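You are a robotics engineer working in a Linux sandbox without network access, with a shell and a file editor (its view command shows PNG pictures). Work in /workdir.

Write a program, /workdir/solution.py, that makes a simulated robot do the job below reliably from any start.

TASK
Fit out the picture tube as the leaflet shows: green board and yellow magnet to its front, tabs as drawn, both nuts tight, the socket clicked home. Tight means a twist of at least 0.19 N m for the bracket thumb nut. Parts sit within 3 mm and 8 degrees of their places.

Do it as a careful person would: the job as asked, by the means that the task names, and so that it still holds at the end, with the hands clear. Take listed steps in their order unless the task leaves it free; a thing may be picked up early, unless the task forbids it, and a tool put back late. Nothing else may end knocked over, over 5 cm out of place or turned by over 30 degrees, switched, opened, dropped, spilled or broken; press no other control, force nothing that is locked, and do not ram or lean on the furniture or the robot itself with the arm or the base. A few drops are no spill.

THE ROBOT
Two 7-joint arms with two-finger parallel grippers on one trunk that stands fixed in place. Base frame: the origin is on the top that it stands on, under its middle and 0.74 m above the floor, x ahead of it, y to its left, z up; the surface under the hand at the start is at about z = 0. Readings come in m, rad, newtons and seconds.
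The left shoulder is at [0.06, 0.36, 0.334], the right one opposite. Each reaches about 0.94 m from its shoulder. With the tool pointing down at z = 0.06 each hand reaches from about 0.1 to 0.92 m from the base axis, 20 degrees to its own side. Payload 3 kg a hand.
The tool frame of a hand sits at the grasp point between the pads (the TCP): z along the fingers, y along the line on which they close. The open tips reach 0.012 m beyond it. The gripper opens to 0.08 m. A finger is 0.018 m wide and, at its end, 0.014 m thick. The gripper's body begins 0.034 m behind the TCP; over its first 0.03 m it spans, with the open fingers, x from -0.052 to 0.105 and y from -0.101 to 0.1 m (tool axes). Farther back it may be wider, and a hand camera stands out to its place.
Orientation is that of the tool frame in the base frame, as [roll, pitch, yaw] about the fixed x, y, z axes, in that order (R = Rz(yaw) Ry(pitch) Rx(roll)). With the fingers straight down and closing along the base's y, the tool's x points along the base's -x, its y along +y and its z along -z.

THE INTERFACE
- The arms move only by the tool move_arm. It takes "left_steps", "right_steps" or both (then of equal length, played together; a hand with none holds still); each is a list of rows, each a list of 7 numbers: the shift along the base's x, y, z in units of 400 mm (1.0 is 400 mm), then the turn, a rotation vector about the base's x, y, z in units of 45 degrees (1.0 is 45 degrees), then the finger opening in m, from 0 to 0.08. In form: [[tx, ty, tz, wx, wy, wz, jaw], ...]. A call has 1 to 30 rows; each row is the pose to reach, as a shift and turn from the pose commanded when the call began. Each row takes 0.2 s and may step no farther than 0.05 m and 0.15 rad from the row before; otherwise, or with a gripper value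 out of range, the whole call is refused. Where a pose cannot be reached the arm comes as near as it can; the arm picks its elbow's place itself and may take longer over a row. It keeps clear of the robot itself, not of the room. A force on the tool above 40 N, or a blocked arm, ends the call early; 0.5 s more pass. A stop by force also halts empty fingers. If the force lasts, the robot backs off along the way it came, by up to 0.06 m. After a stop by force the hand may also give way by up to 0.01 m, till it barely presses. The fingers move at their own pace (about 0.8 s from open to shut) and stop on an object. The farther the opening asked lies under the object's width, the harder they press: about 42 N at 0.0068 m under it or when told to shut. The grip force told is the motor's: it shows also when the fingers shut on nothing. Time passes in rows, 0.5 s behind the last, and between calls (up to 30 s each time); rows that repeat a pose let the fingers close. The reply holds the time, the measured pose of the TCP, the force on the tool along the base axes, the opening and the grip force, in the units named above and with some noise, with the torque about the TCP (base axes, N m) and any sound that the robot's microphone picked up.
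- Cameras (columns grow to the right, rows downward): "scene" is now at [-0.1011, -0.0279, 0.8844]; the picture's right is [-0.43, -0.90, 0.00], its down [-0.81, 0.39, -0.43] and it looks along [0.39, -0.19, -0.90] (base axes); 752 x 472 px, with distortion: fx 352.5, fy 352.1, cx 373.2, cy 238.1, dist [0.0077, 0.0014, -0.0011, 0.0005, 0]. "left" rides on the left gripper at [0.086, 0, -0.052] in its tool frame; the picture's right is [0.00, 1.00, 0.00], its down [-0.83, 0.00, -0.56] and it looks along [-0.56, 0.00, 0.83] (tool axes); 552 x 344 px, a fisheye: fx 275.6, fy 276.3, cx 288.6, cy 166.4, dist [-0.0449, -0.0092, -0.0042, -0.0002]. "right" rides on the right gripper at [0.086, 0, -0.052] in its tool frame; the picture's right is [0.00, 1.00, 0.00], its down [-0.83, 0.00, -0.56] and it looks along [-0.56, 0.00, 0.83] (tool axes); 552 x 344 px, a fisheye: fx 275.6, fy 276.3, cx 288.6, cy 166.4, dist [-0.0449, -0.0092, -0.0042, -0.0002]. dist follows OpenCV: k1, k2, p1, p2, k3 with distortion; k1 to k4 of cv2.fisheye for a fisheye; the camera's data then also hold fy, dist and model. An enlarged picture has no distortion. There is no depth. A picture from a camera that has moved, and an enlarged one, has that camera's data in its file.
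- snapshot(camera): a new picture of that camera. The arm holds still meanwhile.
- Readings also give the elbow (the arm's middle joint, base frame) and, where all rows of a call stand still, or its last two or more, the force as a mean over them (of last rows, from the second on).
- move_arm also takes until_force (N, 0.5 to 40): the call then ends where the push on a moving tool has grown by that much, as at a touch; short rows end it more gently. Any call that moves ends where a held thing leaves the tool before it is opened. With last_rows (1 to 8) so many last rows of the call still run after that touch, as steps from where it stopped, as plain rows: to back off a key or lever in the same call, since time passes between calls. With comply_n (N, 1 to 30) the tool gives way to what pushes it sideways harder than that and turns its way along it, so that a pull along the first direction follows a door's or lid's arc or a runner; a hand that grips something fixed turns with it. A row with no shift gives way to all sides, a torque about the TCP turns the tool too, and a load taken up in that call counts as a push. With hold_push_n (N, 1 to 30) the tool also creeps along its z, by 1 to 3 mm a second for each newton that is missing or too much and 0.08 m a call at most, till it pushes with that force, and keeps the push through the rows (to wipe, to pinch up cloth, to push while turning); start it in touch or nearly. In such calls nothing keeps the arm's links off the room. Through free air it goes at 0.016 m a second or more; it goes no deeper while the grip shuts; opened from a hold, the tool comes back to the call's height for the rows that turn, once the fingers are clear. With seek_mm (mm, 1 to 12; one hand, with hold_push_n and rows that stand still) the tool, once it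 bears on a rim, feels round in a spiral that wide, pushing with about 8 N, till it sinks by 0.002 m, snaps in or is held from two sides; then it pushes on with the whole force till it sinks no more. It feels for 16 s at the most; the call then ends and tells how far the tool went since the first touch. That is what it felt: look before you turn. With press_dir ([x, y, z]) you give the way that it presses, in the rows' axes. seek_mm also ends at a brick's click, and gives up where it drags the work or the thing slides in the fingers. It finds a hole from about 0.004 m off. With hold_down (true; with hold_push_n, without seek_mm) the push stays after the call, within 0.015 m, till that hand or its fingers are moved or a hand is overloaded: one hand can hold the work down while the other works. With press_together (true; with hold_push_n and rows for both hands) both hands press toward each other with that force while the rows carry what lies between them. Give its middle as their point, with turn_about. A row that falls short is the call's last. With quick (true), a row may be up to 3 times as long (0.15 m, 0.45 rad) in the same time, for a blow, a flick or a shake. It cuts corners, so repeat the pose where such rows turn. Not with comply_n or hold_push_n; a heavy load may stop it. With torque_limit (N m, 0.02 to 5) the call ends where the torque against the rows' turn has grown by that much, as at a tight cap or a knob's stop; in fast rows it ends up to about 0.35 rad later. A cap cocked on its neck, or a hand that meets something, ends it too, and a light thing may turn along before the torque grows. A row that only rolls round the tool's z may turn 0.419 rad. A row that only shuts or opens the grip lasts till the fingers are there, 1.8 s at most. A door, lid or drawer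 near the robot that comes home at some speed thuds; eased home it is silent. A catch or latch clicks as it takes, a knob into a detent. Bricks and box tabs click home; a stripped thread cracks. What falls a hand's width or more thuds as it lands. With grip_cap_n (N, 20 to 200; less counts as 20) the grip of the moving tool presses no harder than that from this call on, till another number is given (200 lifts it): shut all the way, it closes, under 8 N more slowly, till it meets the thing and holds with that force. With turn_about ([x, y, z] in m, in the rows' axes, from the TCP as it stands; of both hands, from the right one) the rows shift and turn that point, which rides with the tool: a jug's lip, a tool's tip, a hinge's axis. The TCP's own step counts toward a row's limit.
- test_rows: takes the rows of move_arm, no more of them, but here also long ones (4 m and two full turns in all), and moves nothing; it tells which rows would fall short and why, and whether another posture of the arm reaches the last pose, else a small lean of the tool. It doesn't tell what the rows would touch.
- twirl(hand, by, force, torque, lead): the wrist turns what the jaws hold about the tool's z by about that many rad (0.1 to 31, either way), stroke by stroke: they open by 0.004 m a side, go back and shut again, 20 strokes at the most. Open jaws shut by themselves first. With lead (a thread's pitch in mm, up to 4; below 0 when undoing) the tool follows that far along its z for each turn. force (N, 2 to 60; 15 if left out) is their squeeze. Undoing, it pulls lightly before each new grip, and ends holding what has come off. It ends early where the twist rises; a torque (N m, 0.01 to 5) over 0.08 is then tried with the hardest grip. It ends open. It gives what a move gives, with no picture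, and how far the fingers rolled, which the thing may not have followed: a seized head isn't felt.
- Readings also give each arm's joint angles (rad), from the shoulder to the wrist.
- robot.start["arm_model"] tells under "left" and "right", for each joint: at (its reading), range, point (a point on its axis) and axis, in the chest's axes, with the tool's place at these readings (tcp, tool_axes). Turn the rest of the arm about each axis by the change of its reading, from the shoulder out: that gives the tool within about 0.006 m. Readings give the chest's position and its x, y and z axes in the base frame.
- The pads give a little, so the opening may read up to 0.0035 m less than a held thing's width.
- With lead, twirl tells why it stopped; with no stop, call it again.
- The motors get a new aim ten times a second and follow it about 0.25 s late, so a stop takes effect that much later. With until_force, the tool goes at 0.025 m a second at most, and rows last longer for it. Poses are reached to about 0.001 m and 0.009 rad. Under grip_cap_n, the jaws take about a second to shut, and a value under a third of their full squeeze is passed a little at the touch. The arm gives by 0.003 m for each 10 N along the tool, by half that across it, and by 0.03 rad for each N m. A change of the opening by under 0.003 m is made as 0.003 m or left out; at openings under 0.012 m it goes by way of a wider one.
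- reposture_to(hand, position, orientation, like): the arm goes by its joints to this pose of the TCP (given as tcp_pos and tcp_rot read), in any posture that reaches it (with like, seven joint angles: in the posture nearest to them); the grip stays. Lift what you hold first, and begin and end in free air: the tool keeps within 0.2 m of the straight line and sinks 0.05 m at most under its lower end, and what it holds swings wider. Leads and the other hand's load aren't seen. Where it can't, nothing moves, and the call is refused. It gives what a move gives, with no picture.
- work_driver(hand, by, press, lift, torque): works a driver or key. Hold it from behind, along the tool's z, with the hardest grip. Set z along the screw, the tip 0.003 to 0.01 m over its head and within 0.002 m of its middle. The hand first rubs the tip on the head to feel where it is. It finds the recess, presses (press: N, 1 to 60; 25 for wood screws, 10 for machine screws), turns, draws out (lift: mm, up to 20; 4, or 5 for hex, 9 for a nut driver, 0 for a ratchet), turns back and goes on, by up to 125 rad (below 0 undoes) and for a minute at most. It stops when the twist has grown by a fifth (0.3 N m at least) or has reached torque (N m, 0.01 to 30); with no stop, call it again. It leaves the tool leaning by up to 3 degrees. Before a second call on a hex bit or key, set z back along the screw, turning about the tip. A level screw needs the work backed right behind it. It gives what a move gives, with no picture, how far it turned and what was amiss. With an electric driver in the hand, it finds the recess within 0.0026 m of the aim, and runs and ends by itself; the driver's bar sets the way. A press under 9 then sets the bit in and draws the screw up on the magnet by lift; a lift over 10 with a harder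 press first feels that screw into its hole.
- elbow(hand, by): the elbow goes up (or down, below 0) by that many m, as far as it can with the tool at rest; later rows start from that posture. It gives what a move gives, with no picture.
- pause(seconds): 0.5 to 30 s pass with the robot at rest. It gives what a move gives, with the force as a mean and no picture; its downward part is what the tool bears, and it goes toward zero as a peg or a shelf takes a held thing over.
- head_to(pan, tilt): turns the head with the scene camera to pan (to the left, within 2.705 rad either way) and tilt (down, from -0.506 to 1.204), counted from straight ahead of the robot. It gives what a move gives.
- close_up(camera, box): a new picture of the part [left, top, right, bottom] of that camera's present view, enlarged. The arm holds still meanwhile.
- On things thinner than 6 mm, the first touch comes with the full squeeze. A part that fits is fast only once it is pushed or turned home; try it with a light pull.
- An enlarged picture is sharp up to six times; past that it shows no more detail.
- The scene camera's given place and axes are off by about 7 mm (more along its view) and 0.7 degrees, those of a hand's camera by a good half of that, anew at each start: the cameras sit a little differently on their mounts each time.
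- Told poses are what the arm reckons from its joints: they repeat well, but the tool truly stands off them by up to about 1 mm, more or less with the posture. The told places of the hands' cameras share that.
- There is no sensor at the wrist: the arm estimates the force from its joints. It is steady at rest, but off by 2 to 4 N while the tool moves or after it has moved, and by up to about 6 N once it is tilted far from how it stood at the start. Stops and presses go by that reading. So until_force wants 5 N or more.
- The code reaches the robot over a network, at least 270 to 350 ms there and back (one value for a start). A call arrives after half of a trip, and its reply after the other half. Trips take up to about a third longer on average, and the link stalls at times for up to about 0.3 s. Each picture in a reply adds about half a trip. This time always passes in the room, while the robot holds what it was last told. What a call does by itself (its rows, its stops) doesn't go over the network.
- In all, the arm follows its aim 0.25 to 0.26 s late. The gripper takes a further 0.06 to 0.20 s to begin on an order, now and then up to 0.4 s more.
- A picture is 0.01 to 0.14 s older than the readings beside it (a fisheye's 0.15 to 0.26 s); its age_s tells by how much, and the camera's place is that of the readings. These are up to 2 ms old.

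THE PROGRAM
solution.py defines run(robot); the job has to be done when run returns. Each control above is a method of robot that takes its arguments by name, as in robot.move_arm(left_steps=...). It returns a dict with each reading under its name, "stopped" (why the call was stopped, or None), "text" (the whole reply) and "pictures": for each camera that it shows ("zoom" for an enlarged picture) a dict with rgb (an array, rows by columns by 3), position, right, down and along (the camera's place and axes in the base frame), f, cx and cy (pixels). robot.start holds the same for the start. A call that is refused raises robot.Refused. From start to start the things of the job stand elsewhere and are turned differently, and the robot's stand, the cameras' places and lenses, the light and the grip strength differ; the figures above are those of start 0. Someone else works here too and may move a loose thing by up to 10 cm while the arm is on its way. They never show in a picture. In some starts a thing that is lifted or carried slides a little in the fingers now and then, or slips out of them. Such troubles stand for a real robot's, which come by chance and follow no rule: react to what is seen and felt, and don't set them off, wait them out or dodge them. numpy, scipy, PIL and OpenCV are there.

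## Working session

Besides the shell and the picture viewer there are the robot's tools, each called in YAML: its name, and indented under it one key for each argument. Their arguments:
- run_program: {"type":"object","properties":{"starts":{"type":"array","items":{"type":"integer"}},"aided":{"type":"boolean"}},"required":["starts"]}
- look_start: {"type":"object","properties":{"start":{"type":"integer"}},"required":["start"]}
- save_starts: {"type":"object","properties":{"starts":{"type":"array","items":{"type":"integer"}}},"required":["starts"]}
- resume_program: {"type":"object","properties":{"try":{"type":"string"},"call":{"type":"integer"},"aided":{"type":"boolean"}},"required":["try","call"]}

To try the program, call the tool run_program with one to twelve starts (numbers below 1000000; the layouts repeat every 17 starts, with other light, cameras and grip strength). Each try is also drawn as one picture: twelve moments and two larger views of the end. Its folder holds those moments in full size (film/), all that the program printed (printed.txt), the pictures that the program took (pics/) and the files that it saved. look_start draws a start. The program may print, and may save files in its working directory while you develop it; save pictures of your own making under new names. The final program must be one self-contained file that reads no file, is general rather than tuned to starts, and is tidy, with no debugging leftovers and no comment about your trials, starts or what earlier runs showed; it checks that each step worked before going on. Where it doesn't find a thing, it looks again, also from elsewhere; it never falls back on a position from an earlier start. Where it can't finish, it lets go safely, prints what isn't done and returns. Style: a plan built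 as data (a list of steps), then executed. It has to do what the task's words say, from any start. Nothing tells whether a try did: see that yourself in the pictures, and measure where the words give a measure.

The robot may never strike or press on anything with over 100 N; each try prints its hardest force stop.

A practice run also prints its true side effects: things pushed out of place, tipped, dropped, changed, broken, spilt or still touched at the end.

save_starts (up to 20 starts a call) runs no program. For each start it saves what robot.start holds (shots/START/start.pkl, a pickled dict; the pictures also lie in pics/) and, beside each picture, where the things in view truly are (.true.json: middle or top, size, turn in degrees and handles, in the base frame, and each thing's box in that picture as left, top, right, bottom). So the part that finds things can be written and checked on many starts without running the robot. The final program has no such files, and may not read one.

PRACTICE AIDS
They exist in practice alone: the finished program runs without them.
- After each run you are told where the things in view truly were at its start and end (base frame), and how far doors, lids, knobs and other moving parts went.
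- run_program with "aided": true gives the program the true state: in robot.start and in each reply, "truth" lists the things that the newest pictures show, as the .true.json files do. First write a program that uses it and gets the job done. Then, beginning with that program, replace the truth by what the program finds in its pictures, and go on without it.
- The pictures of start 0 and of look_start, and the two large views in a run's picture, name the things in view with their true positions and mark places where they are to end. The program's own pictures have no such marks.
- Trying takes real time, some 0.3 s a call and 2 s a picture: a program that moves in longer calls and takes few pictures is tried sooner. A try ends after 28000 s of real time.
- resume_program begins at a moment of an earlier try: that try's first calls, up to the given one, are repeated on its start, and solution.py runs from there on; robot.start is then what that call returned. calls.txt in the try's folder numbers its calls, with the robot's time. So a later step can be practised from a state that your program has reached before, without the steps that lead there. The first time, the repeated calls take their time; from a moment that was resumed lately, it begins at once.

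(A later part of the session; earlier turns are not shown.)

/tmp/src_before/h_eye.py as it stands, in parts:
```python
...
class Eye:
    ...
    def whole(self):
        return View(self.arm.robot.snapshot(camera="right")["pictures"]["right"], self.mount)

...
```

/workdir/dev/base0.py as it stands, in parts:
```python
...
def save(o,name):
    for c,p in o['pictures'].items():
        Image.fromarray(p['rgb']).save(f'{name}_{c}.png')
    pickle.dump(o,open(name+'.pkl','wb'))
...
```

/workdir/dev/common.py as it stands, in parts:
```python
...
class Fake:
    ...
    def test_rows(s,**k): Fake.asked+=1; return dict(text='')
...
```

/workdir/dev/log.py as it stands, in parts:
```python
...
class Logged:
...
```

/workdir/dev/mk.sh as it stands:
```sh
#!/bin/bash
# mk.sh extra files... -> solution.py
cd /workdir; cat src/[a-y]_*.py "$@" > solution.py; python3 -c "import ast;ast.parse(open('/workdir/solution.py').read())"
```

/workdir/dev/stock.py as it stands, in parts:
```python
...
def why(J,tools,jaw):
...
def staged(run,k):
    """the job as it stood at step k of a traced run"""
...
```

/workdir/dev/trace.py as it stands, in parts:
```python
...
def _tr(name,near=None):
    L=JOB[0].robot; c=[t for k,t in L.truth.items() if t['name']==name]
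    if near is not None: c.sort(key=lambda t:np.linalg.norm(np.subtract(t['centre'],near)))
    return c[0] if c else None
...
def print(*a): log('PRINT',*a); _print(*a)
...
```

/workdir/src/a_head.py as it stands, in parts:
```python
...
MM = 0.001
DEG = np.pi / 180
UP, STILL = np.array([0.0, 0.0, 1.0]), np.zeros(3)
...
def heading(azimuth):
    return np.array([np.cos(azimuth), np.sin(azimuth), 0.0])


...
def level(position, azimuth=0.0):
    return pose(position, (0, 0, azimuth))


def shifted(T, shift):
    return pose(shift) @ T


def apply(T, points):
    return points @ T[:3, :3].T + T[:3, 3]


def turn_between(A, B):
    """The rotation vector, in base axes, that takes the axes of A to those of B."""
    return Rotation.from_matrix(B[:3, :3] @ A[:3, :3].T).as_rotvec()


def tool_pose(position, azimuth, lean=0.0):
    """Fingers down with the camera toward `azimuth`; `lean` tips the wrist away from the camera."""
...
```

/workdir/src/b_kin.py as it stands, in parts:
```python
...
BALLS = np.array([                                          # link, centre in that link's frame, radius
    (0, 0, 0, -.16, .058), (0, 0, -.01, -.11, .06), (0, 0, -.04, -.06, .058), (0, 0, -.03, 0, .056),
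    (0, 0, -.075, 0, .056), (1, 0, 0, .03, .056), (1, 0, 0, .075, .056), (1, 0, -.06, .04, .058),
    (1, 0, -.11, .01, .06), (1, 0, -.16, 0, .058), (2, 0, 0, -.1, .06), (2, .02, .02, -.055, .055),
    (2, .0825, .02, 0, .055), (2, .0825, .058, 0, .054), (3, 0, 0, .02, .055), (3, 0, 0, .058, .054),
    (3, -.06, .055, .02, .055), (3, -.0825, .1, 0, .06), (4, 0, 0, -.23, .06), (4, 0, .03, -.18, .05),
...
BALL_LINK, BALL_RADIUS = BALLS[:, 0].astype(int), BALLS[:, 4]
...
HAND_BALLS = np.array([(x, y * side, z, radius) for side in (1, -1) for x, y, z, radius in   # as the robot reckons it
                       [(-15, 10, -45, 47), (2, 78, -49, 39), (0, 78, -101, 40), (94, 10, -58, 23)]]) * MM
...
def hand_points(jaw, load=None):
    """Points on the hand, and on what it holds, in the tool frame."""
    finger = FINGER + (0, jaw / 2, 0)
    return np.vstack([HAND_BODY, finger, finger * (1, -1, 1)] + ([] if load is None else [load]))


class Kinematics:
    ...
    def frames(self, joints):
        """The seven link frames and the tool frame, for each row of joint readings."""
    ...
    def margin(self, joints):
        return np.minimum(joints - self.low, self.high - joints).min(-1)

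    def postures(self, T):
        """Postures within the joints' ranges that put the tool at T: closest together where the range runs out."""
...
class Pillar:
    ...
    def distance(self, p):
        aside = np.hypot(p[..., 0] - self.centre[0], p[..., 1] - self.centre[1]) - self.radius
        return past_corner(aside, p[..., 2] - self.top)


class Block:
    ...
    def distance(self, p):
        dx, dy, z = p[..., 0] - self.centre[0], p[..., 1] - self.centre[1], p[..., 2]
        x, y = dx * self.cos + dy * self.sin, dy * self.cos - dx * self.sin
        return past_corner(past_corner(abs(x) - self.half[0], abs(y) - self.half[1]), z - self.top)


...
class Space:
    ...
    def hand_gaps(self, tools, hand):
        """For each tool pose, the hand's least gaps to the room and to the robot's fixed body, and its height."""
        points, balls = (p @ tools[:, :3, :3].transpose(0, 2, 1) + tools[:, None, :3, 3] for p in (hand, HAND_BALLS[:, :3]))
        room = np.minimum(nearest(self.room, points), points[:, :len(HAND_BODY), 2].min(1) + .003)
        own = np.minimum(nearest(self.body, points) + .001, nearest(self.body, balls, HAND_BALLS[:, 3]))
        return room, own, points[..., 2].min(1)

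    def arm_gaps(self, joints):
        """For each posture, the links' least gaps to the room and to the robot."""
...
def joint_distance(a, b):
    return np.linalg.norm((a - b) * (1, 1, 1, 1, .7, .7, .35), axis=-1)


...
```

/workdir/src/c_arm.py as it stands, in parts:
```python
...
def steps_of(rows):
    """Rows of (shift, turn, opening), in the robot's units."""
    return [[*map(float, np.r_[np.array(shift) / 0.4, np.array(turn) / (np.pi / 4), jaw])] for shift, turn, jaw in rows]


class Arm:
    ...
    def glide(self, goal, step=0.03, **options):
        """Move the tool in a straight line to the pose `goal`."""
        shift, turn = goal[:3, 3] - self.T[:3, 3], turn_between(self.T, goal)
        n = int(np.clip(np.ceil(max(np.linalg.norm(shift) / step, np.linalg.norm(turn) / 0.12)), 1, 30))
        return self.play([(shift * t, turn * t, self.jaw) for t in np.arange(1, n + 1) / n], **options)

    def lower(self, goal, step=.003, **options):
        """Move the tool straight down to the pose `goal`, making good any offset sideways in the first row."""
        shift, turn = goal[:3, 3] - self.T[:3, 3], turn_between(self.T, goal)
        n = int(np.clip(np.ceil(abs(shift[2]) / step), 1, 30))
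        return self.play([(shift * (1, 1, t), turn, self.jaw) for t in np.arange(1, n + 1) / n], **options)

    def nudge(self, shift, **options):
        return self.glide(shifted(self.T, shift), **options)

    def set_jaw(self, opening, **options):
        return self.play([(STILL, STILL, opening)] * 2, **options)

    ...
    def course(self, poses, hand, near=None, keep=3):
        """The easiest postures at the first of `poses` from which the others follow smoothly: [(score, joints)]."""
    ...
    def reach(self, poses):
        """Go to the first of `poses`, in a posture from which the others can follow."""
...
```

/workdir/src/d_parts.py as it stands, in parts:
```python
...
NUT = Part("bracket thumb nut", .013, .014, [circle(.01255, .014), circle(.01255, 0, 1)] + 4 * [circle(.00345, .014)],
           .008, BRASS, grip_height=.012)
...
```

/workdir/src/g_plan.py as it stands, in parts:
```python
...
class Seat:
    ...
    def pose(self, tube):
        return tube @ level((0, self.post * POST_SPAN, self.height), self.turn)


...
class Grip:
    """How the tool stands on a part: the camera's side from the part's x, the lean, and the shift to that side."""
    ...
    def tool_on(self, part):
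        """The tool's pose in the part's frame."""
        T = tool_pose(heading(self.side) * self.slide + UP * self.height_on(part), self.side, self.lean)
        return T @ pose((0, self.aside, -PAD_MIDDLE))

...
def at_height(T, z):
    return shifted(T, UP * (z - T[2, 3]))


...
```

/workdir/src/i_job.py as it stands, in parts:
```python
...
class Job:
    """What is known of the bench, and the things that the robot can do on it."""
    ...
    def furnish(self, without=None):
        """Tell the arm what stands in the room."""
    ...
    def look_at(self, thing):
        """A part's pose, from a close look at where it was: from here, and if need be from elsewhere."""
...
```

```bash
cd /workdir; grep -v "^$" runs/053_start25/log.txt | cut -c1-330 | head -40
```

```text
   #1 snapshot 
   #1 move_a t=310 (1.9) p=[0.258, -0.4161, 0.2071] w=0.0799 g=0 F=[0.6, 1.4, -0.5] Tz=-0.11 
   #2 repost t=314 (4.2) p=[0.3835, -0.5434, 0.2074] w=0.0799 g=0 F=[3.1, -0.4, 0.8] Tz=0.03 q=[-0.82, -0.42, 0.31, 2.93, 1.66, 0.49, -0.05] 
   #3 repost t=317 (3.4) p=[0.13, -0.4939, 0.1103] w=0.0799 g=0 F=[1.1, 0.5, 0.4] Tz=-0.06 q=[-0.65, -0.02, -0.07, 2.92, 2.79, -0.4, 0.2] 
   REFUSED reposture_to it found no way there; nothing moved [-0.76, 0.38, 0.15, 2.74, 2.77, -0.5, 0.1]
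   #4 repost t=318 (1.4) p=[0.1293, -0.488, 0.0917] w=0.0799 g=0 F=[1.2, 0.4, 1.1] Tz=0.0 q=[-0.63, 0.18, -0.04, 2.83, 2.8, -0.44, 0.12] 
   REFUSED reposture_to it found no way there; nothing moved [-0.76, 0.38, 0.15, 2.74, 2.77, -0.5, 0.1]
   #5 move_a t=320 (1.3) p=[0.133, -0.4728, 0.0698] w=0.0799 g=0 F=[1.7, -0.1, 0.3] Tz=-0.1 
   #6 snapshot 
PRINT nut [0.153, -0.421, 0.007] 0 tcp [ 0.133  -0.4728  0.0698] [ 1.7 -0.1  0.3] None
look_at bracket thumb nut(152.9 -422.5 0.0) az 0.0 tilt 0.0
   #7 close_up 
     fit <genexpr> share 0.63 (152.5 -422.0 0.3) az 0.0 tilt 0.0
     fit <genexpr> share 0.26 (162.0 -434.0 0.3) az 0.0 tilt 0.0
     fit <genexpr> share 0.27 (163.0 -432.9 0.0) az 0.0 tilt 0.0
     fit <genexpr> share 0.27 (163.8 -431.6 -0.4) az 0.0 tilt 0.0
     sightings bracket thumb nut ['0.63 (152.5 -422.0 0.3) az 0.0 tilt 0.0', '0.27 (163.8 -431.6 -0.4) az 0.0 tilt 0.0']
PRINT aim [ 0.1322 -0.4722  0.0287]
   #8 move_a t=322 (1.3) p=[0.1328, -0.4729, 0.0646] w=0.0799 g=0 F=[0.8, 1.7, 0.3] Tz=-0.04  right hand out of reach, approached as far as the arm can: row 1 (row 1: the arm would meet the robot's body; 
   #9 move_a t=324 (2.4) p=[0.1327, -0.4728, 0.0645] w=0.0799 g=0 F=[0.8, 1.4, 0.5] Tz=-0.06  right hand out of reach, approached as far as the arm can: row 3 (row 3: the arm would meet the robot's body; 
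   #10 snapshot 
PRINT nut [0.153, -0.421, 0.007] 0 tcp [ 0.1327 -0.4728  0.0645] [0.8 1.4 0.5] None
   #11 move_a t=325 (1.9) p=[0.1315, -0.4832, 0.0644] w=0.0799 g=0 F=[1.6, 3.3, 1.6] Tz=-0.06 
   #12 snapshot 
PRINT nut [0.153, -0.421, 0.007] 0 tcp [ 0.1315 -0.4832  0.0644] [1.6 3.3 1.6] None
   #13 move_a t=327 (1.1) p=[0.1302, -0.4922, 0.0643] w=0.0799 g=0 F=[0.7, 1.7, -1.4] Tz=0.02 
   #14 snapshot 
PRINT nut [0.153, -0.421, 0.007] 0 tcp [ 0.1302 -0.4922  0.0643] [ 0.7  1.7 -1.4] None
   #15 move_a t=329 (0.9) p=[0.1288, -0.5027, 0.0644] w=0.0799 g=0 F=[0.0, 1.7, 0.3] Tz=-0.01 
   #16 snapshot 
PRINT nut [0.153, -0.421, 0.007] 0 tcp [ 0.1288 -0.5027  0.0644] [0.  1.7 0.3] None
   #17 move_a t=331 (0.8) p=[0.1284, -0.5026, 0.0938] w=0.0799 g=0 F=[1.6, 1.9, -0.9] Tz=-0.02 
   #18 snapshot 
PRINT nut [0.153, -0.421, 0.007] 0 tcp [ 0.1284 -0.5026  0.0938] [ 1.6  1.9 -0.9] None
```

```bash
cd /workdir; grep -h "meet the robot" -r runs/053_start25/ --include=* -I | head -3 | cut -c1-600; cat > dev/w14.py <<'E'
exec(open('/workdir/dev/stock.py').read())
J=staged('048_start25',8); S=J.arm.space; K=J.arm.kin
for z in (.069,.0645,.0287):
  T=tool_pose((.1327,-.4728,z),341*DEG,-26*DEG); q=K.postures(T); q=q[np.argmin(joint_distance(q,np.array([-0.71,0.37,0.09,2.74,2.8,-0.49,0.06])))]
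  print(q,K.margin(q),S.hand_gaps(T[None],hand_points(.08))[1],S.arm_gaps([q]))
  F=K.frames(q)[0]; balls=np.array([apply(F[l],b) for l,b in zip(BALL_LINK,BALLS[:,1:4])])
  hb=apply(T,HAND_BALLS[:,:3]); d=np.linalg.norm(hb[:,None]-balls[None],axis=-1)-HAND_BALLS[:,3:]-BALL_RADIUS
  print(' hand balls to links',[(l,round(d[:,BALL_LINK==l].min()*1000),d[:,BALL_LINK==l].min(1).argmin()) for l in range(6)])
  print(' hand balls to body',np.array([[ (o.distance(b[:3])-r)*1000 for b,r in zip(hb,HAND_BALLS[:,3])] for o in S.body[:3]]).round())
E
python3 dev/w14.py; sed -n 1,60p dev/p3.py 2>/dev/null | head -70; ls dev | tr '\n' ' '
```

```text
   #8 move_a t=322 (1.3) p=[0.1328, -0.4729, 0.0646] w=0.0799 g=0 F=[0.8, 1.7, 0.3] Tz=-0.04  right hand out of reach, approached as far as the arm can: row 1 (row 1: the arm would meet the robot's body; 
   #9 move_a t=324 (2.4) p=[0.1327, -0.4728, 0.0645] w=0.0799 g=0 F=[0.8, 1.4, 0.5] Tz=-0.06  right hand out of reach, approached as far as the arm can: row 3 (row 3: the arm would meet the robot's body; 
[-0.697  0.376  0.078  2.737  2.812 -0.491  0.04 ] 0.04993500220234326 [0.029] (array([0.056]), array([0.037]))
 hand balls to links [(0, 40, np.int64(4)), (1, 129, np.int64(6)), (2, 283, np.int64(6)), (3, 267, np.int64(2)), (4, 48, np.int64(2)), (5, 37, np.int64(6))]
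 hand balls to body [[ 42. 112. 126. 153.  29.  29.  51. 145.]
 [ 82. 139. 156. 203.  74.  90. 112. 199.]
 [100. 144. 184. 198.  97. 126. 170. 197.]]
[-0.716  0.393  0.103  2.735  2.788 -0.481  0.072] 0.07426370893818346 [0.029] (array([0.055]), array([0.037]))
 hand balls to links [(0, 42, np.int64(4)), (1, 132, np.int64(6)), (2, 286, np.int64(6)), (3, 268, np.int64(2)), (4, 49, np.int64(2)), (5, 37, np.int64(2))]
 hand balls to body [[ 42. 112. 125. 153.  29.  29.  50. 145.]
 [ 82. 139. 156. 203.  74.  90. 111. 199.]
 [ 97. 141. 181. 197.  94. 124. 167. 195.]]
[-0.679  0.528  0.09   2.694  2.721 -0.395  0.168] 0.14180424905654254 [0.029] (array([0.032]), array([0.036]))
 hand balls to links [(0, 61, np.int64(4)), (1, 162, np.int64(6)), (2, 305, np.int64(6)), (3, 276, np.int64(2)), (4, 54, np.int64(2)), (5, 37, np.int64(2))]
 hand balls to body [[ 42. 112. 124. 153.  29.  29.  49. 145.]
 [ 82. 139. 155. 203.  74.  90. 110. 199.]
 [ 77. 127. 161. 191.  74. 107. 146. 189.]]
exec(open('/workdir/dev/common.py').read())
from scipy.optimize import least_squares
rows=[p for p in load('/workdir/dev/probe_rows.pkl') if p['sc']>.08]
foot=np.array([.06,-.36]); Ts=np.array([p['T'] for p in rows]); sat=np.array([(p['hi']-p['r0']>.0075)*1-(p['lo']-p['r0']<-.0235)*1 for p in rows])
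hand=hand_points(.08)
names='cx cy r by bh bx ux uh bulge_x bulge_z bulge_r corner'.split(); x0=np.array([8,8,60,8,82,-68,-70,70,-35,-60,30,0.])
def gaps(x):
    x=x*MM; body=[Pillar(foot+x[:2],x[2],.14),Block(foot+(x[5],x[3]),0,(.078,x[4]),.02),Block(foot+(x[6],x[3]),0,(.07,x[7]),.14)]
    h=hand.copy(); c=(abs(h[:,1])>.095); h[c,0]*=1-x[11]/.032
    pts=h@Ts[:,:3,:3].transpose(0,2,1)+Ts[:,None,:3,3]; b=np.array([[x[8],0,x[9]]])@Ts[:,:3,:3].transpose(0,2,1)+Ts[:,None,:3,3]
    return np.minimum(nearest(body,pts),nearest(body,b,x[10],.1))*1000-22
def res(x):
    g=gaps(x); g=np.where(sat>0,np.minimum(g,0),np.where(sat<0,np.maximum(g,0),g))
    return np.r_[g,(x-x0)*.03]
r=least_squares(res,x0,loss='soft_l1',f_scale=2,diff_step=None,x_scale=1)
print(dict(zip(names,r.x.round(1)))); g=res(r.x)[:len(rows)]; print(np.percentile(g,[1,5,25,50,75,95,99]).round(1))
for p,e in sorted(zip(rows,g),key=lambda a:-abs(a[1]))[:24]: print('%.0f'%e,p['box'],p['body'],'az %.0f z %.0f'%(azimuth_of(p['rel'])/DEG,p['rel'][2]*1000),(p['pt']*1000).round().astype(int),'side %.0f lean %.0f sc %.2f'%(p['side'],p['lean'],p['sc']))
aik.py am.py base0.py cal.pkl common.py e1.py e2.py e3.py first4.py kin.py l1.py lg.sh log.py mk.sh mkres.py mont.py n1.py noses.pkl p1.py p2.py p3.py p4.py p5.py probe_rows.pkl proto.py r1.py r2.py r3.py r4.py rect.py res.py shapes.py stock.py stock_17.pkl stock_18.pkl stock_19.pkl stock_20.pkl stock_21.pkl stock_22.pkl stock_23.pkl stock_24.pkl stock_25.pkl stock_26.pkl stock_27.pkl stock_28.pkl stock_29.pkl stock_30.pkl stock_33.pkl t1.py t10.py t11.py t12.py t13.py t2.py t3.py t4.py t5.py t6.py t7.py t8.py t9.py trace.py v1.py v10.py v11.py v12.py v12b.py v13.py v14.py v15.py v16.py v17.py v2.py v3.py v4.py v5.py v6.py v7.py v8.py v9.py vis.py vm.py w1.py w10.py w11.py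 w12.py w13.py w14.py w2.py w3.py w4.py w5.py w6.py w7.py w8.py w9.py x1.py x2.py 
```

```bash
cd /workdir; cat > dev/x2.py <<'E'

def run(robot):
    R=Logged(robot); J=Job(R); A=J.arm; th=[t for t in J.things if t.part is NUT][0]; J.furnish(); A.set_jaw(.08)
    def tools(side,lean,sg,off=(0,0)):
        T=tool_pose((0,0,0),side*DEG,lean*DEG)
        tip=np.array([(a,sg*.054,.012) for a in (-.009,.009)])@T[:3,:3].T; low=tip[tip[:,2].argmin()]
        return shifted(T,th.T[:3,3]+UP*NUT.height-low+(*off,0))
    def ask(T):
        t=R.test_rows(right_steps=steps_of([((T-A.T)[:3,3],turn_between(A.T,T),.08)]))['text']; return t
    T=tools(341,-26,-1); A.reach([shifted(T,UP*h) for h in (.05,.04)])
    print(ask(T))
    for h in (.04,.03,.02,.01,0):
        out=[]
        for d in (0,2,4,6,8,10,12):
            U=shifted(T,UP*h+heading(-40*DEG)*d*MM); t=ask(U); out.append('X' if 'no clear' in t else 'm' if 'would meet' in t else 'o' if 'short' in t.split('\n')[0] and 'row 1' in t else '.')
        print(h,*out)
    print(ask(U))
    for side,lean,sg in [(s,l,-1) for s in (325,333,341,349,357) for l in (-35,-30,-26,-20)]+[(s,l,1) for s in (120,128,136,144) for l in (48,54,58)]:
        T=tools(side,lean,sg); out=[]
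        for d in (0,3,6,9):
            U=shifted(T,heading(-40*DEG)*d*MM); t=ask(U); out.append('X' if 'no clear' in t else 'm' if 'would meet' in t else '.')
        print(side,lean,*out,'model %.0f'%(1000*A.space.hand_gaps(T[None],hand_points(.08))[1][0]))
E
dev/mk.sh dev/log.py dev/trace.py dev/res.py dev/x2.py
```

```text
(no output)
```

resume_program:
  try: "048_start25"
  call: 155
  aided: true

```text
start 25: the program ran to its end; ended at 406 s after 200 calls; force stops 0; side effects: none; picture: runs/054_start25/film.png
truly, at the start (base frame, m): rubber cushion ring middle [0.338, -0.161, 0.004], turned -13.0 degrees; deflection yoke middle [0.072, -0.215, 0.016], turned -34.0 degrees; yoke bracket middle [0.312, -0.474, 0.017], turned -1.0 degrees; red centring ring middle [0.228, -0.206, 0.004], turned -96.0 degrees; blue centring ring middle [0.421, -0.283, 0.004], turned 166.0 degrees; focus magnet middle [0.098, -0.059, 0.007], turned -147.0 degrees; ion trap middle [0.253, -0.066, 0.005], turned -100.0 degrees; bracket thumb nut middle [0.153, -0.421, 0.007], turned 22.0 degrees; bracket thumb nut middle [0.19, -0.543, 0.007], turned -175.0 degrees; neck socket middle [0.427, -0.525, 0.009], turned -84.0 degrees; picture tube leaflet middle [0.584, -0.304, 0.133], turned -96.0 degrees; tall glass tube middle [0.229, -0.648, 0.053], turned -90.0 degrees; bracket rest middle [0.312, -0.474, 0.007], turned -91.0 degrees; black metal tube middle [0.229, -0.698, 0.036], turned -90.0 degrees; picture tube middle [0.257, -0.35, 0.086], turned -90.0 degrees; detent star middle [0.32, 0.06, 0.006], turned -90.0 degrees
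truly, at the end (base frame, m): deflection yoke middle [0.256, -0.35, 0.092], turned -91.0 degrees; yoke bracket middle [0.257, -0.35, 0.111], turned 90.0 degrees; red centring ring middle [0.228, -0.206, 0.004], turned -96.0 degrees; blue centring ring middle [0.421, -0.283, 0.004], turned 166.0 degrees; focus magnet middle [0.098, -0.059, 0.007], turned -147.0 degrees; ion trap middle [0.253, -0.066, 0.005], turned -100.0 degrees; bracket thumb nut middle [0.153, -0.421, 0.007], turned 22.0 degrees; bracket thumb nut middle [0.257, -0.416, 0.126], turned 94.0 degrees; neck socket middle [0.427, -0.525, 0.009], turned -84.0 degrees; tube shield middle [0.125, -0.648, 0.043], turned -90.0 degrees; picture tube middle [0.257, -0.35, 0.086], turned -90.0 degrees; miniature tube middle [0.073, -0.648, 0.035], turned -90.0 degrees; bracket rest middle [0.312, -0.474, 0.007], turned -91.0 degrees; left tube block middle [0.125, -0.673, 0.008], turned -90.0 degrees; fluted knob middle [0.021, -0.648, 0.025], turned -90.0 degrees; tube shield middle [0.073, -0.698, 0.043], turned -90.0 degrees
right hand would fall short: row 1 (row 1: the arm would meet the robot's body; short by 0.046 m and 0.0 rad; another posture of the arm reaches the last pose)
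0.04 X . . . . . .
0.03 X . . . . . .
0.02 X . . . . . .
0.01 m . . . . . .
0 m . . . . . .
every row is in reach
325 -35 m . . . model 28
325 -30 m . . . model 23
325 -26 X X . . model 19
325 -20 X X X X model 13
333 -35 . . . . model 33
333 -30 m . . . model 28
333 -26 m . . . model 24
333 -20 X X . . model 19
341 -35 . . . . model 37
341 -30 m . . . model 33
341 -26 m . . . model 29
341 -20 m . . . model 23
349 -35 . . . . model 34
349 -30 . . . . model 29
349 -26 m . . . model 25
349 -20 X X . . model 19
357 -35 . . . . model 28
357 -30 . . . . model 23
357 -26 X X . . model 19
357 -20 X X X . model 13
120 48 X X X X model 5
120 54 X X m m model 18
120 58 m m m m model 26
128 48 X X X X model 11
128 54 m m m m model 24
128 58 m m m m model 32
136 48 X X m m model 17
136 54 m m m m model 30
136 58 m m m m model 38
144 48 m m m m model 24
144 54 m m m m model 36
144 58 m m m m model 44
```

```bash
cd /workdir; cat > dev/x2.py <<'E'

def run(robot):
    R=Logged(robot); J=Job(R); A=J.arm; th=[t for t in J.things if t.part is NUT][0]; J.furnish(); A.set_jaw(.08)
    def tools(side,lean,sg):
        T=tool_pose((0,0,0),side*DEG,lean*DEG)
        tip=np.array([(a,sg*.054,.012) for a in (-.009,.009)])@T[:3,:3].T; low=tip[tip[:,2].argmin()]
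        return shifted(T,th.T[:3,3]+UP*NUT.height-low+heading(-40*DEG)*.002)
    def tr(): 
        J.eye.whole(); t=_tr('bracket thumb nut',th.T[:3,3]); print('nut',t['centre'],t['tilt'],'tcp',A.T[:3,3],A.force,A.stopped and A.stopped[:40])
    T=tools(345,-30,-1); A.reach([shifted(T,UP*h) for h in (.04,.02)]); tr()
    th.T=at_height(J.look_at(th),0); T=tools(345,-30,-1); print('aim',T[:3,3])
    A.glide(shifted(T,UP*.008)); A.lower(shifted(T,-UP*.004),step=MM,until_force=6); tr()
    for k in range(3): A.nudge(heading(-97*DEG)*.01,step=.004); tr()
    A.nudge(UP*.03); tr()
E
dev/mk.sh dev/log.py dev/trace.py dev/res.py dev/x2.py
```

```text
(no output)
```

resume_program:
  try: "048_start25"
  call: 155
  aided: true

```text
start 25: the program ran to its end; ended at 331 s after 19 calls; force stops 0; side effects: none; picture: runs/055_start25/film.png
truly, at the start (base frame, m): rubber cushion ring middle [0.338, -0.161, 0.004], turned -13.0 degrees; deflection yoke middle [0.072, -0.215, 0.016], turned -34.0 degrees; yoke bracket middle [0.312, -0.474, 0.017], turned -1.0 degrees; red centring ring middle [0.228, -0.206, 0.004], turned -96.0 degrees; blue centring ring middle [0.421, -0.283, 0.004], turned 166.0 degrees; focus magnet middle [0.098, -0.059, 0.007], turned -147.0 degrees; ion trap middle [0.253, -0.066, 0.005], turned -100.0 degrees; bracket thumb nut middle [0.153, -0.421, 0.007], turned 22.0 degrees; bracket thumb nut middle [0.19, -0.543, 0.007], turned -175.0 degrees; neck socket middle [0.427, -0.525, 0.009], turned -84.0 degrees; picture tube leaflet middle [0.584, -0.304, 0.133], turned -96.0 degrees; tall glass tube middle [0.229, -0.648, 0.053], turned -90.0 degrees; bracket rest middle [0.312, -0.474, 0.007], turned -91.0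 degrees; black metal tube middle [0.229, -0.698, 0.036], turned -90.0 degrees; picture tube middle [0.257, -0.35, 0.086], turned -90.0 degrees; detent star middle [0.32, 0.06, 0.006], turned -90.0 degrees
truly, at the end (base frame, m): deflection yoke middle [0.257, -0.35, 0.092], turned -91.0 degrees; yoke bracket middle [0.257, -0.35, 0.111], turned 90.0 degrees; red centring ring middle [0.228, -0.206, 0.004], turned -96.0 degrees; blue centring ring middle [0.421, -0.283, 0.004], turned 166.0 degrees; focus magnet middle [0.098, -0.059, 0.007], turned -147.0 degrees; ion trap middle [0.253, -0.066, 0.005], turned -100.0 degrees; bracket thumb nut middle [0.153, -0.421, 0.007], turned 22.0 degrees; neck socket middle [0.427, -0.525, 0.009], turned -84.0 degrees; tube shield middle [0.125, -0.648, 0.043], turned -90.0 degrees; miniature tube middle [0.073, -0.648, 0.035], turned -90.0 degrees; left tube block middle [0.125, -0.673, 0.008], turned -90.0 degrees; fluted knob middle [0.021, -0.648, 0.025], turned -90.0 degrees; bracket rest middle [0.312, -0.474, 0.007], turned -91.0 degrees; red metal tube middle [0.177, -0.698, 0.036], turned -90.0 degrees; picture tube middle [0.257, -0.35, 0.086], turned -90.0 degrees; tube shield middle [0.073, -0.698, 0.043], turned -90.0 degrees
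nut [0.153, -0.421, 0.007] 0 tcp [ 0.1388 -0.475   0.0685] [-0.1  1.9  0.2] None
aim [ 0.1382 -0.4749  0.0289]
nut [0.153, -0.421, 0.007] 0 tcp [ 0.1371 -0.4753  0.0374] [-2.6 -0.5  2.2] stopped in row 2 (right hand): the force
nut [0.153, -0.421, 0.007] 0 tcp [ 0.1371 -0.4845  0.037 ] [0.6 1.3 1.5] None
nut [0.153, -0.421, 0.007] 0 tcp [ 0.1362 -0.4945  0.0371] [ 2.8  2.8 -0.8] None
nut [0.153, -0.421, 0.007] 0 tcp [ 0.1349 -0.5045  0.0369] [-0.2  2.5 -0.4] None
nut [0.153, -0.421, 0.007] 0 tcp [ 0.1354 -0.5045  0.0673] [2.  3.6 1.6] None
```

```bash
cd /workdir; grep  "#" runs/055_start25/log.txt | cut -c1-330 | sed -n 4,16p; python3 - <<'E'
from PIL import Image; import glob
F=sorted(glob.glob('/workdir/runs/055_start25/pics/*right*.png'),key=lambda f:int(f.split('/')[-1].split('_')[0])); print(F[-6:])
W=Image.new('RGB',(1104,688))
for k,f in enumerate(F[-5:-1]): W.paste(Image.open(f),(552*(k%2),344*(k//2)))
W.save('/workdir/pics/a.png')
E
```

```text
   #3 repost t=317 (2.3) p=[0.3493, -0.526, 0.1156] w=0.0799 g=0 F=[2.7, 0.1, -0.5] Tz=0.06 q=[-0.57, -0.0, 0.2, 2.72, 2.57, -0.02, -0.24] 
   #4 repost t=318 (1.7) p=[0.1745, -0.548, 0.0838] w=0.0799 g=0 F=[0.6, 0.2, 1.8] Tz=-0.13 q=[-0.79, 0.02, -0.01, 2.86, 2.71, -0.13, -0.1] 
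   #5 repost t=320 (2.0) p=[0.1388, -0.475, 0.0685] w=0.0799 g=0 F=[-0.1, 1.9, 0.2] Tz=-0.22 q=[-0.64, 0.44, 0.08, 2.69, 2.79, -0.56, 0.05] 
   #6 snapshot 
   #7 close_up 
   #8 move_a t=322 (0.9) p=[0.1377, -0.4754, 0.0372] w=0.0799 g=0 F=[-1.4, 0.6, 0.1] Tz=-0.15 
   #9 move_a t=323 (1.1) p=[0.1371, -0.4753, 0.0374] w=0.0799 g=0 F=[-2.6, -0.5, 2.2] Tz=-0.15 stopped in row 2 (right hand): the force on the tool changed by as much as was asked; the commanded pose now l
   #10 snapshot 
   #11 move_a t=325 (1.3) p=[0.1371, -0.4845, 0.037] w=0.0799 g=0 F=[0.6, 1.3, 1.5] Tz=-0.16 
   #12 snapshot 
   #13 move_a t=327 (0.7) p=[0.1362, -0.4945, 0.0371] w=0.0799 g=0 F=[2.8, 2.8, -0.8] Tz=-0.06 
   #14 snapshot 
   #15 move_a t=329 (1.8) p=[0.1349, -0.5045, 0.0369] w=0.0799 g=0 F=[-0.2, 2.5, -0.4] Tz=-0.08 
['/workdir/runs/055_start25/pics/193_right.png', '/workdir/runs/055_start25/pics/197_right.png', '/workdir/runs/055_start25/pics/200_right.png', '/workdir/runs/055_start25/pics/202_right.png', '/workdir/runs/055_start25/pics/204_right.png', '/workdir/runs/055_start25/pics/206_right.png']
```

View /workdir/pics/a.png

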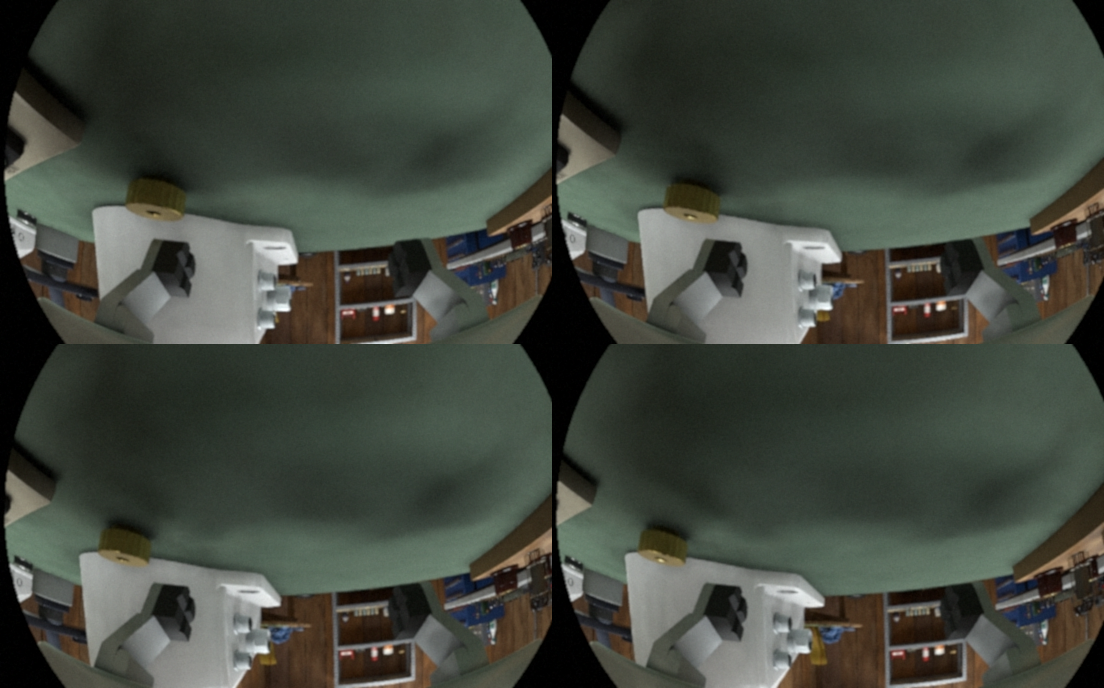

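```bash
cd /workdir; sed -i 's/A.lower(shifted(T,-UP\*.004),step=MM,until_force=6)/A.lower(shifted(T,-UP*.004),step=MM,until_force=12)/' dev/x2.py; dev/mk.sh dev/log.py dev/trace.py dev/res.py dev/x2.py
```

```text
(no output)
```

resume_program:
  try: "048_start25"
  call: 155
  aided: true

```text
start 25: the program ran to its end; ended at 333 s after 19 calls; force stops 0; side effects: none; picture: runs/056_start25/film.png
truly, at the start (base frame, m): rubber cushion ring middle [0.338, -0.161, 0.004], turned -13.0 degrees; deflection yoke middle [0.072, -0.215, 0.016], turned -34.0 degrees; yoke bracket middle [0.312, -0.474, 0.017], turned -1.0 degrees; red centring ring middle [0.228, -0.206, 0.004], turned -96.0 degrees; blue centring ring middle [0.421, -0.283, 0.004], turned 166.0 degrees; focus magnet middle [0.098, -0.059, 0.007], turned -147.0 degrees; ion trap middle [0.253, -0.066, 0.005], turned -100.0 degrees; bracket thumb nut middle [0.153, -0.421, 0.007], turned 22.0 degrees; bracket thumb nut middle [0.19, -0.543, 0.007], turned -175.0 degrees; neck socket middle [0.427, -0.525, 0.009], turned -84.0 degrees; picture tube leaflet middle [0.584, -0.304, 0.133], turned -96.0 degrees; tall glass tube middle [0.229, -0.648, 0.053], turned -90.0 degrees; bracket rest middle [0.312, -0.474, 0.007], turned -91.0 degrees; black metal tube middle [0.229, -0.698, 0.036], turned -90.0 degrees; picture tube middle [0.257, -0.35, 0.086], turned -90.0 degrees; detent star middle [0.32, 0.06, 0.006], turned -90.0 degrees
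truly, at the end (base frame, m): deflection yoke middle [0.257, -0.35, 0.092], turned -91.0 degrees; yoke bracket middle [0.257, -0.35, 0.111], turned 90.0 degrees; red centring ring middle [0.228, -0.206, 0.004], turned -96.0 degrees; blue centring ring middle [0.421, -0.283, 0.004], turned 166.0 degrees; focus magnet middle [0.098, -0.059, 0.007], turned -147.0 degrees; ion trap middle [0.253, -0.066, 0.005], turned -100.0 degrees; bracket thumb nut middle [0.153, -0.421, 0.007], turned 22.0 degrees; neck socket middle [0.427, -0.525, 0.009], turned -84.0 degrees; tube shield middle [0.125, -0.648, 0.043], turned -90.0 degrees; miniature tube middle [0.073, -0.648, 0.035], turned -90.0 degrees; left tube block middle [0.125, -0.673, 0.008], turned -90.0 degrees; fluted knob middle [0.021, -0.648, 0.025], turned -90.0 degrees; bracket rest middle [0.312, -0.474, 0.007], turned -91.0 degrees; miniature tube middle [0.125, -0.698, 0.035], turned -90.0 degrees; red metal tube middle [0.177, -0.698, 0.036], turned -90.0 degrees; picture tube middle [0.257, -0.35, 0.086], turned -90.0 degrees
nut [0.153, -0.421, 0.007] 0 tcp [ 0.1385 -0.4758  0.0689] [0.6 1.4 2.2] None
aim [ 0.1382 -0.4751  0.0289]
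nut [0.152, -0.421, 0.007] 1 tcp [ 0.1385 -0.475   0.0281] [1.2 0.2 3. ] stopped in row 12 (right hand): the forc
nut [0.153, -0.421, 0.007] 0 tcp [ 0.1369 -0.4848  0.0283] [ 2.6  3.  -0.9] None
nut [0.153, -0.421, 0.007] 0 tcp [ 0.1348 -0.4946  0.0282] [-1.3  2.7 -0.4] None
nut [0.153, -0.421, 0.007] 0 tcp [ 0.1341 -0.5049  0.0283] [1.  4.2 0.4] None
nut [0.153, -0.421, 0.007] 0 tcp [ 0.1343 -0.5047  0.0582] [-0.3  1.2 -0.4] None
```

```bash
cd /workdir; sed -i 's/    for k in range(3): A.nudge/    A.nudge(-UP*.0015); tr()\n    for k in range(3): A.nudge/' dev/x2.py; dev/mk.sh dev/log.py dev/trace.py dev/res.py dev/x2.py
```

```text
(no output)
```

resume_program:
  try: "048_start25"
  call: 155
  aided: true

```text
start 25: the program ran to its end; ended at 335 s after 21 calls; force stops 0; side effects: none; picture: runs/057_start25/film.png
truly, at the start (base frame, m): rubber cushion ring middle [0.338, -0.161, 0.004], turned -13.0 degrees; deflection yoke middle [0.072, -0.215, 0.016], turned -34.0 degrees; yoke bracket middle [0.312, -0.474, 0.017], turned -1.0 degrees; red centring ring middle [0.228, -0.206, 0.004], turned -96.0 degrees; blue centring ring middle [0.421, -0.283, 0.004], turned 166.0 degrees; focus magnet middle [0.098, -0.059, 0.007], turned -147.0 degrees; ion trap middle [0.253, -0.066, 0.005], turned -100.0 degrees; bracket thumb nut middle [0.153, -0.421, 0.007], turned 22.0 degrees; bracket thumb nut middle [0.19, -0.543, 0.007], turned -175.0 degrees; neck socket middle [0.427, -0.525, 0.009], turned -84.0 degrees; picture tube leaflet middle [0.584, -0.304, 0.133], turned -96.0 degrees; tall glass tube middle [0.229, -0.648, 0.053], turned -90.0 degrees; bracket rest middle [0.312, -0.474, 0.007], turned -91.0 degrees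; black metal tube middle [0.229, -0.698, 0.036], turned -90.0 degrees; picture tube middle [0.257, -0.35, 0.086], turned -90.0 degrees; detent star middle [0.32, 0.06, 0.006], turned -90.0 degrees
truly, at the end (base frame, m): deflection yoke middle [0.257, -0.35, 0.092], turned -91.0 degrees; yoke bracket middle [0.257, -0.35, 0.111], turned 90.0 degrees; red centring ring middle [0.228, -0.206, 0.004], turned -96.0 degrees; blue centring ring middle [0.421, -0.283, 0.004], turned 166.0 degrees; focus magnet middle [0.098, -0.059, 0.007], turned -147.0 degrees; ion trap middle [0.253, -0.066, 0.005], turned -100.0 degrees; bracket thumb nut middle [0.153, -0.422, 0.007], turned 17.0 degrees; neck socket middle [0.427, -0.525, 0.009], turned -84.0 degrees; tube shield middle [0.125, -0.648, 0.043], turned -90.0 degrees; miniature tube middle [0.073, -0.648, 0.035], turned -90.0 degrees; left tube block middle [0.125, -0.673, 0.008], turned -90.0 degrees; fluted knob middle [0.021, -0.648, 0.025], turned -90.0 degrees; bracket rest middle [0.312, -0.474, 0.007], turned -91.0 degrees; miniature tube middle [0.125, -0.698, 0.035], turned -90.0 degrees; red metal tube middle [0.177, -0.698, 0.036], turned -90.0 degrees; picture tube middle [0.257, -0.35, 0.086], turned -90.0 degrees
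nut [0.153, -0.421, 0.007] 0 tcp [ 0.139  -0.4756  0.0689] [0.1 1.4 1.5] None
aim [ 0.1386 -0.4753  0.0289]
nut [0.152, -0.421, 0.007] 1 tcp [ 0.1382 -0.4755  0.0285] [1.3 0.9 2.9] stopped in row 12 (right hand): the forc
nut [0.152, -0.422, 0.007] 1 tcp [ 0.1381 -0.4756  0.0284] [0.1 1.2 5. ] None
nut [0.152, -0.427, 0.01] 37 tcp [ 0.1368 -0.4852  0.0275] [0.8 2.6 2.9] None
nut [0.153, -0.422, 0.007] 0 tcp [ 0.1354 -0.4957  0.0267] [1.2 2.  0.9] None
nut [0.153, -0.422, 0.007] 0 tcp [ 0.1343 -0.5047  0.0267] [ 2.5  2.  -0.2] None
nut [0.153, -0.422, 0.007] 0 tcp [ 0.1344 -0.5047  0.0575] [1.6 1.1 0.6] None
```

```bash
cd /workdir; cat > dev/w15.py <<'E'
exec(open('/workdir/dev/stock.py').read())
J=staged('048_start25',8); th=[t for t in J.things if t.part is NUT][0]; J.furnish(without=th); part=NUT
def hook(side,lean,slide,roll,sg=-1):
    T=pose((0,0,0),heading(side*DEG)*roll*DEG)@tool_pose((0,0,0),side*DEG,lean*DEG)
    tip=np.array([(a,sg*.04,.012) for a in (-.009,.009)])@T[:3,:3].T; low=tip[tip[:,2].argmin()]
    across=np.cross(heading(side*DEG),UP); across*=np.sign(across@T[:3,1])
    return shifted(T,th.T[:3,3]+UP*(part.height-.004)+sg*across*(part.radius+.002)+heading(side*DEG)*slide*MM-low)
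def top(side,lean,d,roll,sg=-1):
    T=pose((0,0,0),heading(side*DEG)*roll*DEG)@tool_pose((0,0,0),side*DEG,lean*DEG)
    tip=np.array([(a,sg*.054,.012) for a in (-.009,.009)])@T[:3,:3].T; low=tip[tip[:,2].argmin()]
    return shifted(T,th.T[:3,3]+UP*part.height+sg*T[:3,1]*d*MM*(1,1,0)-low)
for f,k in ((hook,3),(top,7)):
  R=[]
  for side in range(330,366,4):
    for lean in range(-39,-18,3):
        for roll in (-5,0,5,10,15,20,25):
            T=f(side,lean,k,roll); r,o,h=J.arm.space.hand_gaps(T[None],hand_points(.08))
            if r[0]>.002 and o[0]>.021 and h[0]>.002: R.append((min(r[0]*2,o[0]-.02),side,lean,roll,r[0]*1000,o[0]*1000,h[0]*1000,why(J,[T],.08)))
  for r in sorted(R,reverse=True)[:10]: print(f.__name__,'%.4f %d %d roll %d room %.1f own %.1f h %.1f %s'%r)
E
python3 dev/w15.py
```

```text
top 0.0092 342 -27 roll 5 room 7.5 own 29.2 h 5.5 own 29 | Block@[ 0.26 -0.35] 7.5; Pillar@[ 0.26 -0.42] 7.6 | r26 o40 m0.14
top 0.0072 346 -27 roll 5 room 7.5 own 27.2 h 5.5 own 27 | Block@[ 0.26 -0.35] 7.5 | r27 o37 m0.15
top 0.0065 346 -27 roll 0 room 3.7 own 26.5 h 14.9 own 27 | Block@[ 0.26 -0.35] 3.7 | r29 o40 m0.15
top 0.0065 342 -27 roll 0 room 3.7 own 26.5 h 14.9 own 26 | Block@[ 0.26 -0.35] 7.5; Block@[ 0.26 -0.35] 3.7 | r34 o40 m0.16
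top 0.0064 338 -27 roll 5 room 3.2 own 27.3 h 5.5 own 27 | Block@[ 0.26 -0.35] 7.5; Pillar@[ 0.26 -0.42] 3.2 | r27 o40 m0.13
top 0.0061 342 -24 roll 5 room 11.6 own 26.1 h 5.5 own 26 |  | r37 o40 m0.18
top 0.0061 342 -30 roll 5 room 3.0 own 32.1 h 5.4 own 32 | Block@[ 0.26 -0.35] 7.9; Block@[ 0.26 -0.35] 3.3; Pillar@[ 0.26 -0.42] 3.0 | r22 o40 m0.08
top 0.0052 346 -30 roll 5 room 2.6 own 30.1 h 5.4 own 30 | Block@[ 0.26 -0.35] 2.6 | r22 o38 m0.10
top 0.0052 350 -27 roll 5 room 7.5 own 25.2 h 5.5 own 25 | Block@[ 0.26 -0.35] 7.5 | r29 o40 m0.14
top 0.0046 338 -24 roll 5 room 8.6 own 24.6 h 5.5 own 25 |  | r34 o40 m0.18
```

```bash
cd /workdir; cat > dev/x2.py <<'E'

def run(robot):
    R=Logged(robot); J=Job(R); A=J.arm; th=[t for t in J.things if t.part is NUT][0]; J.furnish(); A.set_jaw(.047)
    def ask(T,jaw):
        t=R.test_rows(right_steps=steps_of([((T-A.T)[:3,3],turn_between(A.T,T),jaw)]))['text']; return 'X' if 'no clear' in t else 'm' if 'would meet' in t else '.' if 'every row' in t else 'o'
    G=lambda s,l,sl,a,rise=0: shifted(level(th.T[:3,3])@Grip(s*DEG,l*DEG,sl*MM,0,a*MM).tool_on(NUT),UP*rise*MM)
    T=G(94,54,-6,3); B=[T@pose((0,0,-d)) for d in (.04,.02)]
    A.reach([shifted(T,UP*.03+heading(-86*DEG)*d) for d in (.03,.015)]); print(A.T[:3,3],A.joints)
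    J.furnish(without=th)
    for s in (86,90,94,98,102,106):
        for l in (50,54,57):
            out=[]
            for a in (-6,-3,0,3,6,9,12):
                T=G(s,l,-5,a,2); jaw=.036+abs(a)*2*MM; r,o,_=A.space.hand_gaps(T[None],hand_points(jaw)); out.append('%s%2.0f/%-2.0f'%(ask(T,jaw) if r[0]>-.001 and o[0]>.012 else ' ',o[0]*1000,r[0]*1000))
            print(s,l,*out)
E
dev/mk.sh dev/log.py dev/trace.py dev/res.py dev/x2.py
```

```text
(no output)
```

resume_program:
  try: "048_start25"
  call: 155
  aided: true

```text
start 25: the program crashed; ended at 310 s after 2 calls; force stops 0; side effects: none; picture: runs/058_start25/film.png
truly, at the start (base frame, m): rubber cushion ring middle [0.338, -0.161, 0.004], turned -13.0 degrees; deflection yoke middle [0.072, -0.215, 0.016], turned -34.0 degrees; yoke bracket middle [0.312, -0.474, 0.017], turned -1.0 degrees; red centring ring middle [0.228, -0.206, 0.004], turned -96.0 degrees; blue centring ring middle [0.421, -0.283, 0.004], turned 166.0 degrees; focus magnet middle [0.098, -0.059, 0.007], turned -147.0 degrees; ion trap middle [0.253, -0.066, 0.005], turned -100.0 degrees; bracket thumb nut middle [0.153, -0.421, 0.007], turned 22.0 degrees; bracket thumb nut middle [0.19, -0.543, 0.007], turned -175.0 degrees; neck socket middle [0.427, -0.525, 0.009], turned -84.0 degrees; picture tube leaflet middle [0.584, -0.304, 0.133], turned -96.0 degrees; tall glass tube middle [0.229, -0.648, 0.053], turned -90.0 degrees; bracket rest middle [0.312, -0.474, 0.007], turned -91.0 degrees; black metal tube middle [0.229, -0.698, 0.036], turned -90.0 degrees; picture tube middle [0.257, -0.35, 0.086], turned -90.0 degrees; detent star middle [0.32, 0.06, 0.006], turned -90.0 degrees
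truly, at the end (base frame, m): deflection yoke middle [0.256, -0.35, 0.092], turned -91.0 degrees; yoke bracket middle [0.257, -0.35, 0.111], turned 90.0 degrees; red centring ring middle [0.228, -0.206, 0.004], turned -96.0 degrees; blue centring ring middle [0.421, -0.283, 0.004], turned 166.0 degrees; focus magnet middle [0.098, -0.059, 0.007], turned -147.0 degrees; ion trap middle [0.253, -0.066, 0.005], turned -100.0 degrees; bracket thumb nut middle [0.153, -0.421, 0.007], turned 22.0 degrees; bracket thumb nut middle [0.257, -0.416, 0.126], turned 94.0 degrees; neck socket middle [0.427, -0.525, 0.009], turned -84.0 degrees; picture tube middle [0.257, -0.35, 0.086], turned -90.0 degrees; bracket rest middle [0.312, -0.474, 0.007], turned -91.0 degrees; tall glass tube middle [0.229, -0.648, 0.053], turned -90.0 degrees; yellow coil can middle [0.177, -0.648, 0.037], turned -90.0 degrees; tube shield middle [0.125, -0.648, 0.043], turned -90.0 degrees; black metal tube middle [0.229, -0.698, 0.036], turned -90.0 degrees; red metal tube middle [0.177, -0.698, 0.036], turned -90.0 degrees
Traceback (most recent call last):
  File "solution.py", line 1869, in run
    A.reach([shifted(T,UP*.03+heading(-86*DEG)*d) for d in (.03,.015)]); print(A.T[:3,3],A.joints)
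    ~~~~~~~^^^^^^^^^^^^^^^^^^^^^^^^^^^^^^^^^^^^^^^^^^^^^^^^^^^^^^^^^^^^
  File "solution.py", line 507, in reach
    raise NoWay("the arm can't get there")
<run_path>.NoWay: the arm can't get there
```

```bash
cd /workdir; cat > dev/w16.py <<'E'
exec(open('/workdir/dev/stock.py').read())
J=staged('048_start25',8); th=[t for t in J.things if t.part is NUT][0]; J.furnish()
G=lambda s,l,sl,a,rise=0: shifted(level(th.T[:3,3])@Grip(s*DEG,l*DEG,sl*MM,0,a*MM).tool_on(NUT),UP*rise*MM)
T=G(94,54,-6,3)
for d in [(0,0,.03),(0,0,.06),(0,-.015,.03),(0,-.03,.03),(0,-.015,.06),(0.01,-.015,.06),(0.01,-.03,.06),(0.0,-.03,.08)]:
    U=shifted(T,d); print(d,why(J,[U],.047),[round(s,3) for s,q in J.arm.course([U],hand_points(.047))])
E
python3 dev/w16.py
```

```text
(0, 0, 0.03) own 23 | Block@[ 0.26 -0.35] 3.8; Pillar@[ 0.26 -0.42] 2.9 | r18 o34 m0.12 [np.float64(0.042), np.float64(0.042), np.float64(0.036)]
(0, 0, 0.06) own 23 | Pillar@[ 0.26 -0.42] 2.9 | r37 o34 m0.17 [np.float64(0.04), np.float64(0.04), np.float64(0.033)]
(0, -0.015, 0.03) own 38 |  | r6 o39 m0.04 [np.float64(0.025), np.float64(0.025), np.float64(0.023)]
(0, -0.03, 0.03) own 48 |  | r-4 o40 m0.03 []
(0, -0.015, 0.06) own 38 |  | r27 o35 m0.16 [np.float64(0.165), np.float64(0.161), np.float64(0.143)]
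(0.01, -0.015, 0.06) own 40 |  | r27 o41 m0.22 [np.float64(0.166), np.float64(0.165), np.float64(0.157)]
(0.01, -0.03, 0.06) own 55 |  | r17 o41 m0.14 [np.float64(0.105), np.float64(0.105), np.float64(0.101)]
(0.0, -0.03, 0.08) own 51 |  | r35 o40 m0.21 [np.float64(0.222), np.float64(0.173), np.float64(0.146)]
```

```bash
cd /workdir; sed -i 's/A.reach(\[shifted(T,UP\*.03+heading(-86\*DEG)\*d) for d in (.03,.015)\])/A.reach([shifted(T,d) for d in ((0,-.015,.06),(0,0,.03),(0,0,.015))])/' dev/x2.py; dev/mk.sh dev/log.py dev/trace.py dev/res.py dev/x2.py
```

```text
(no output)
```

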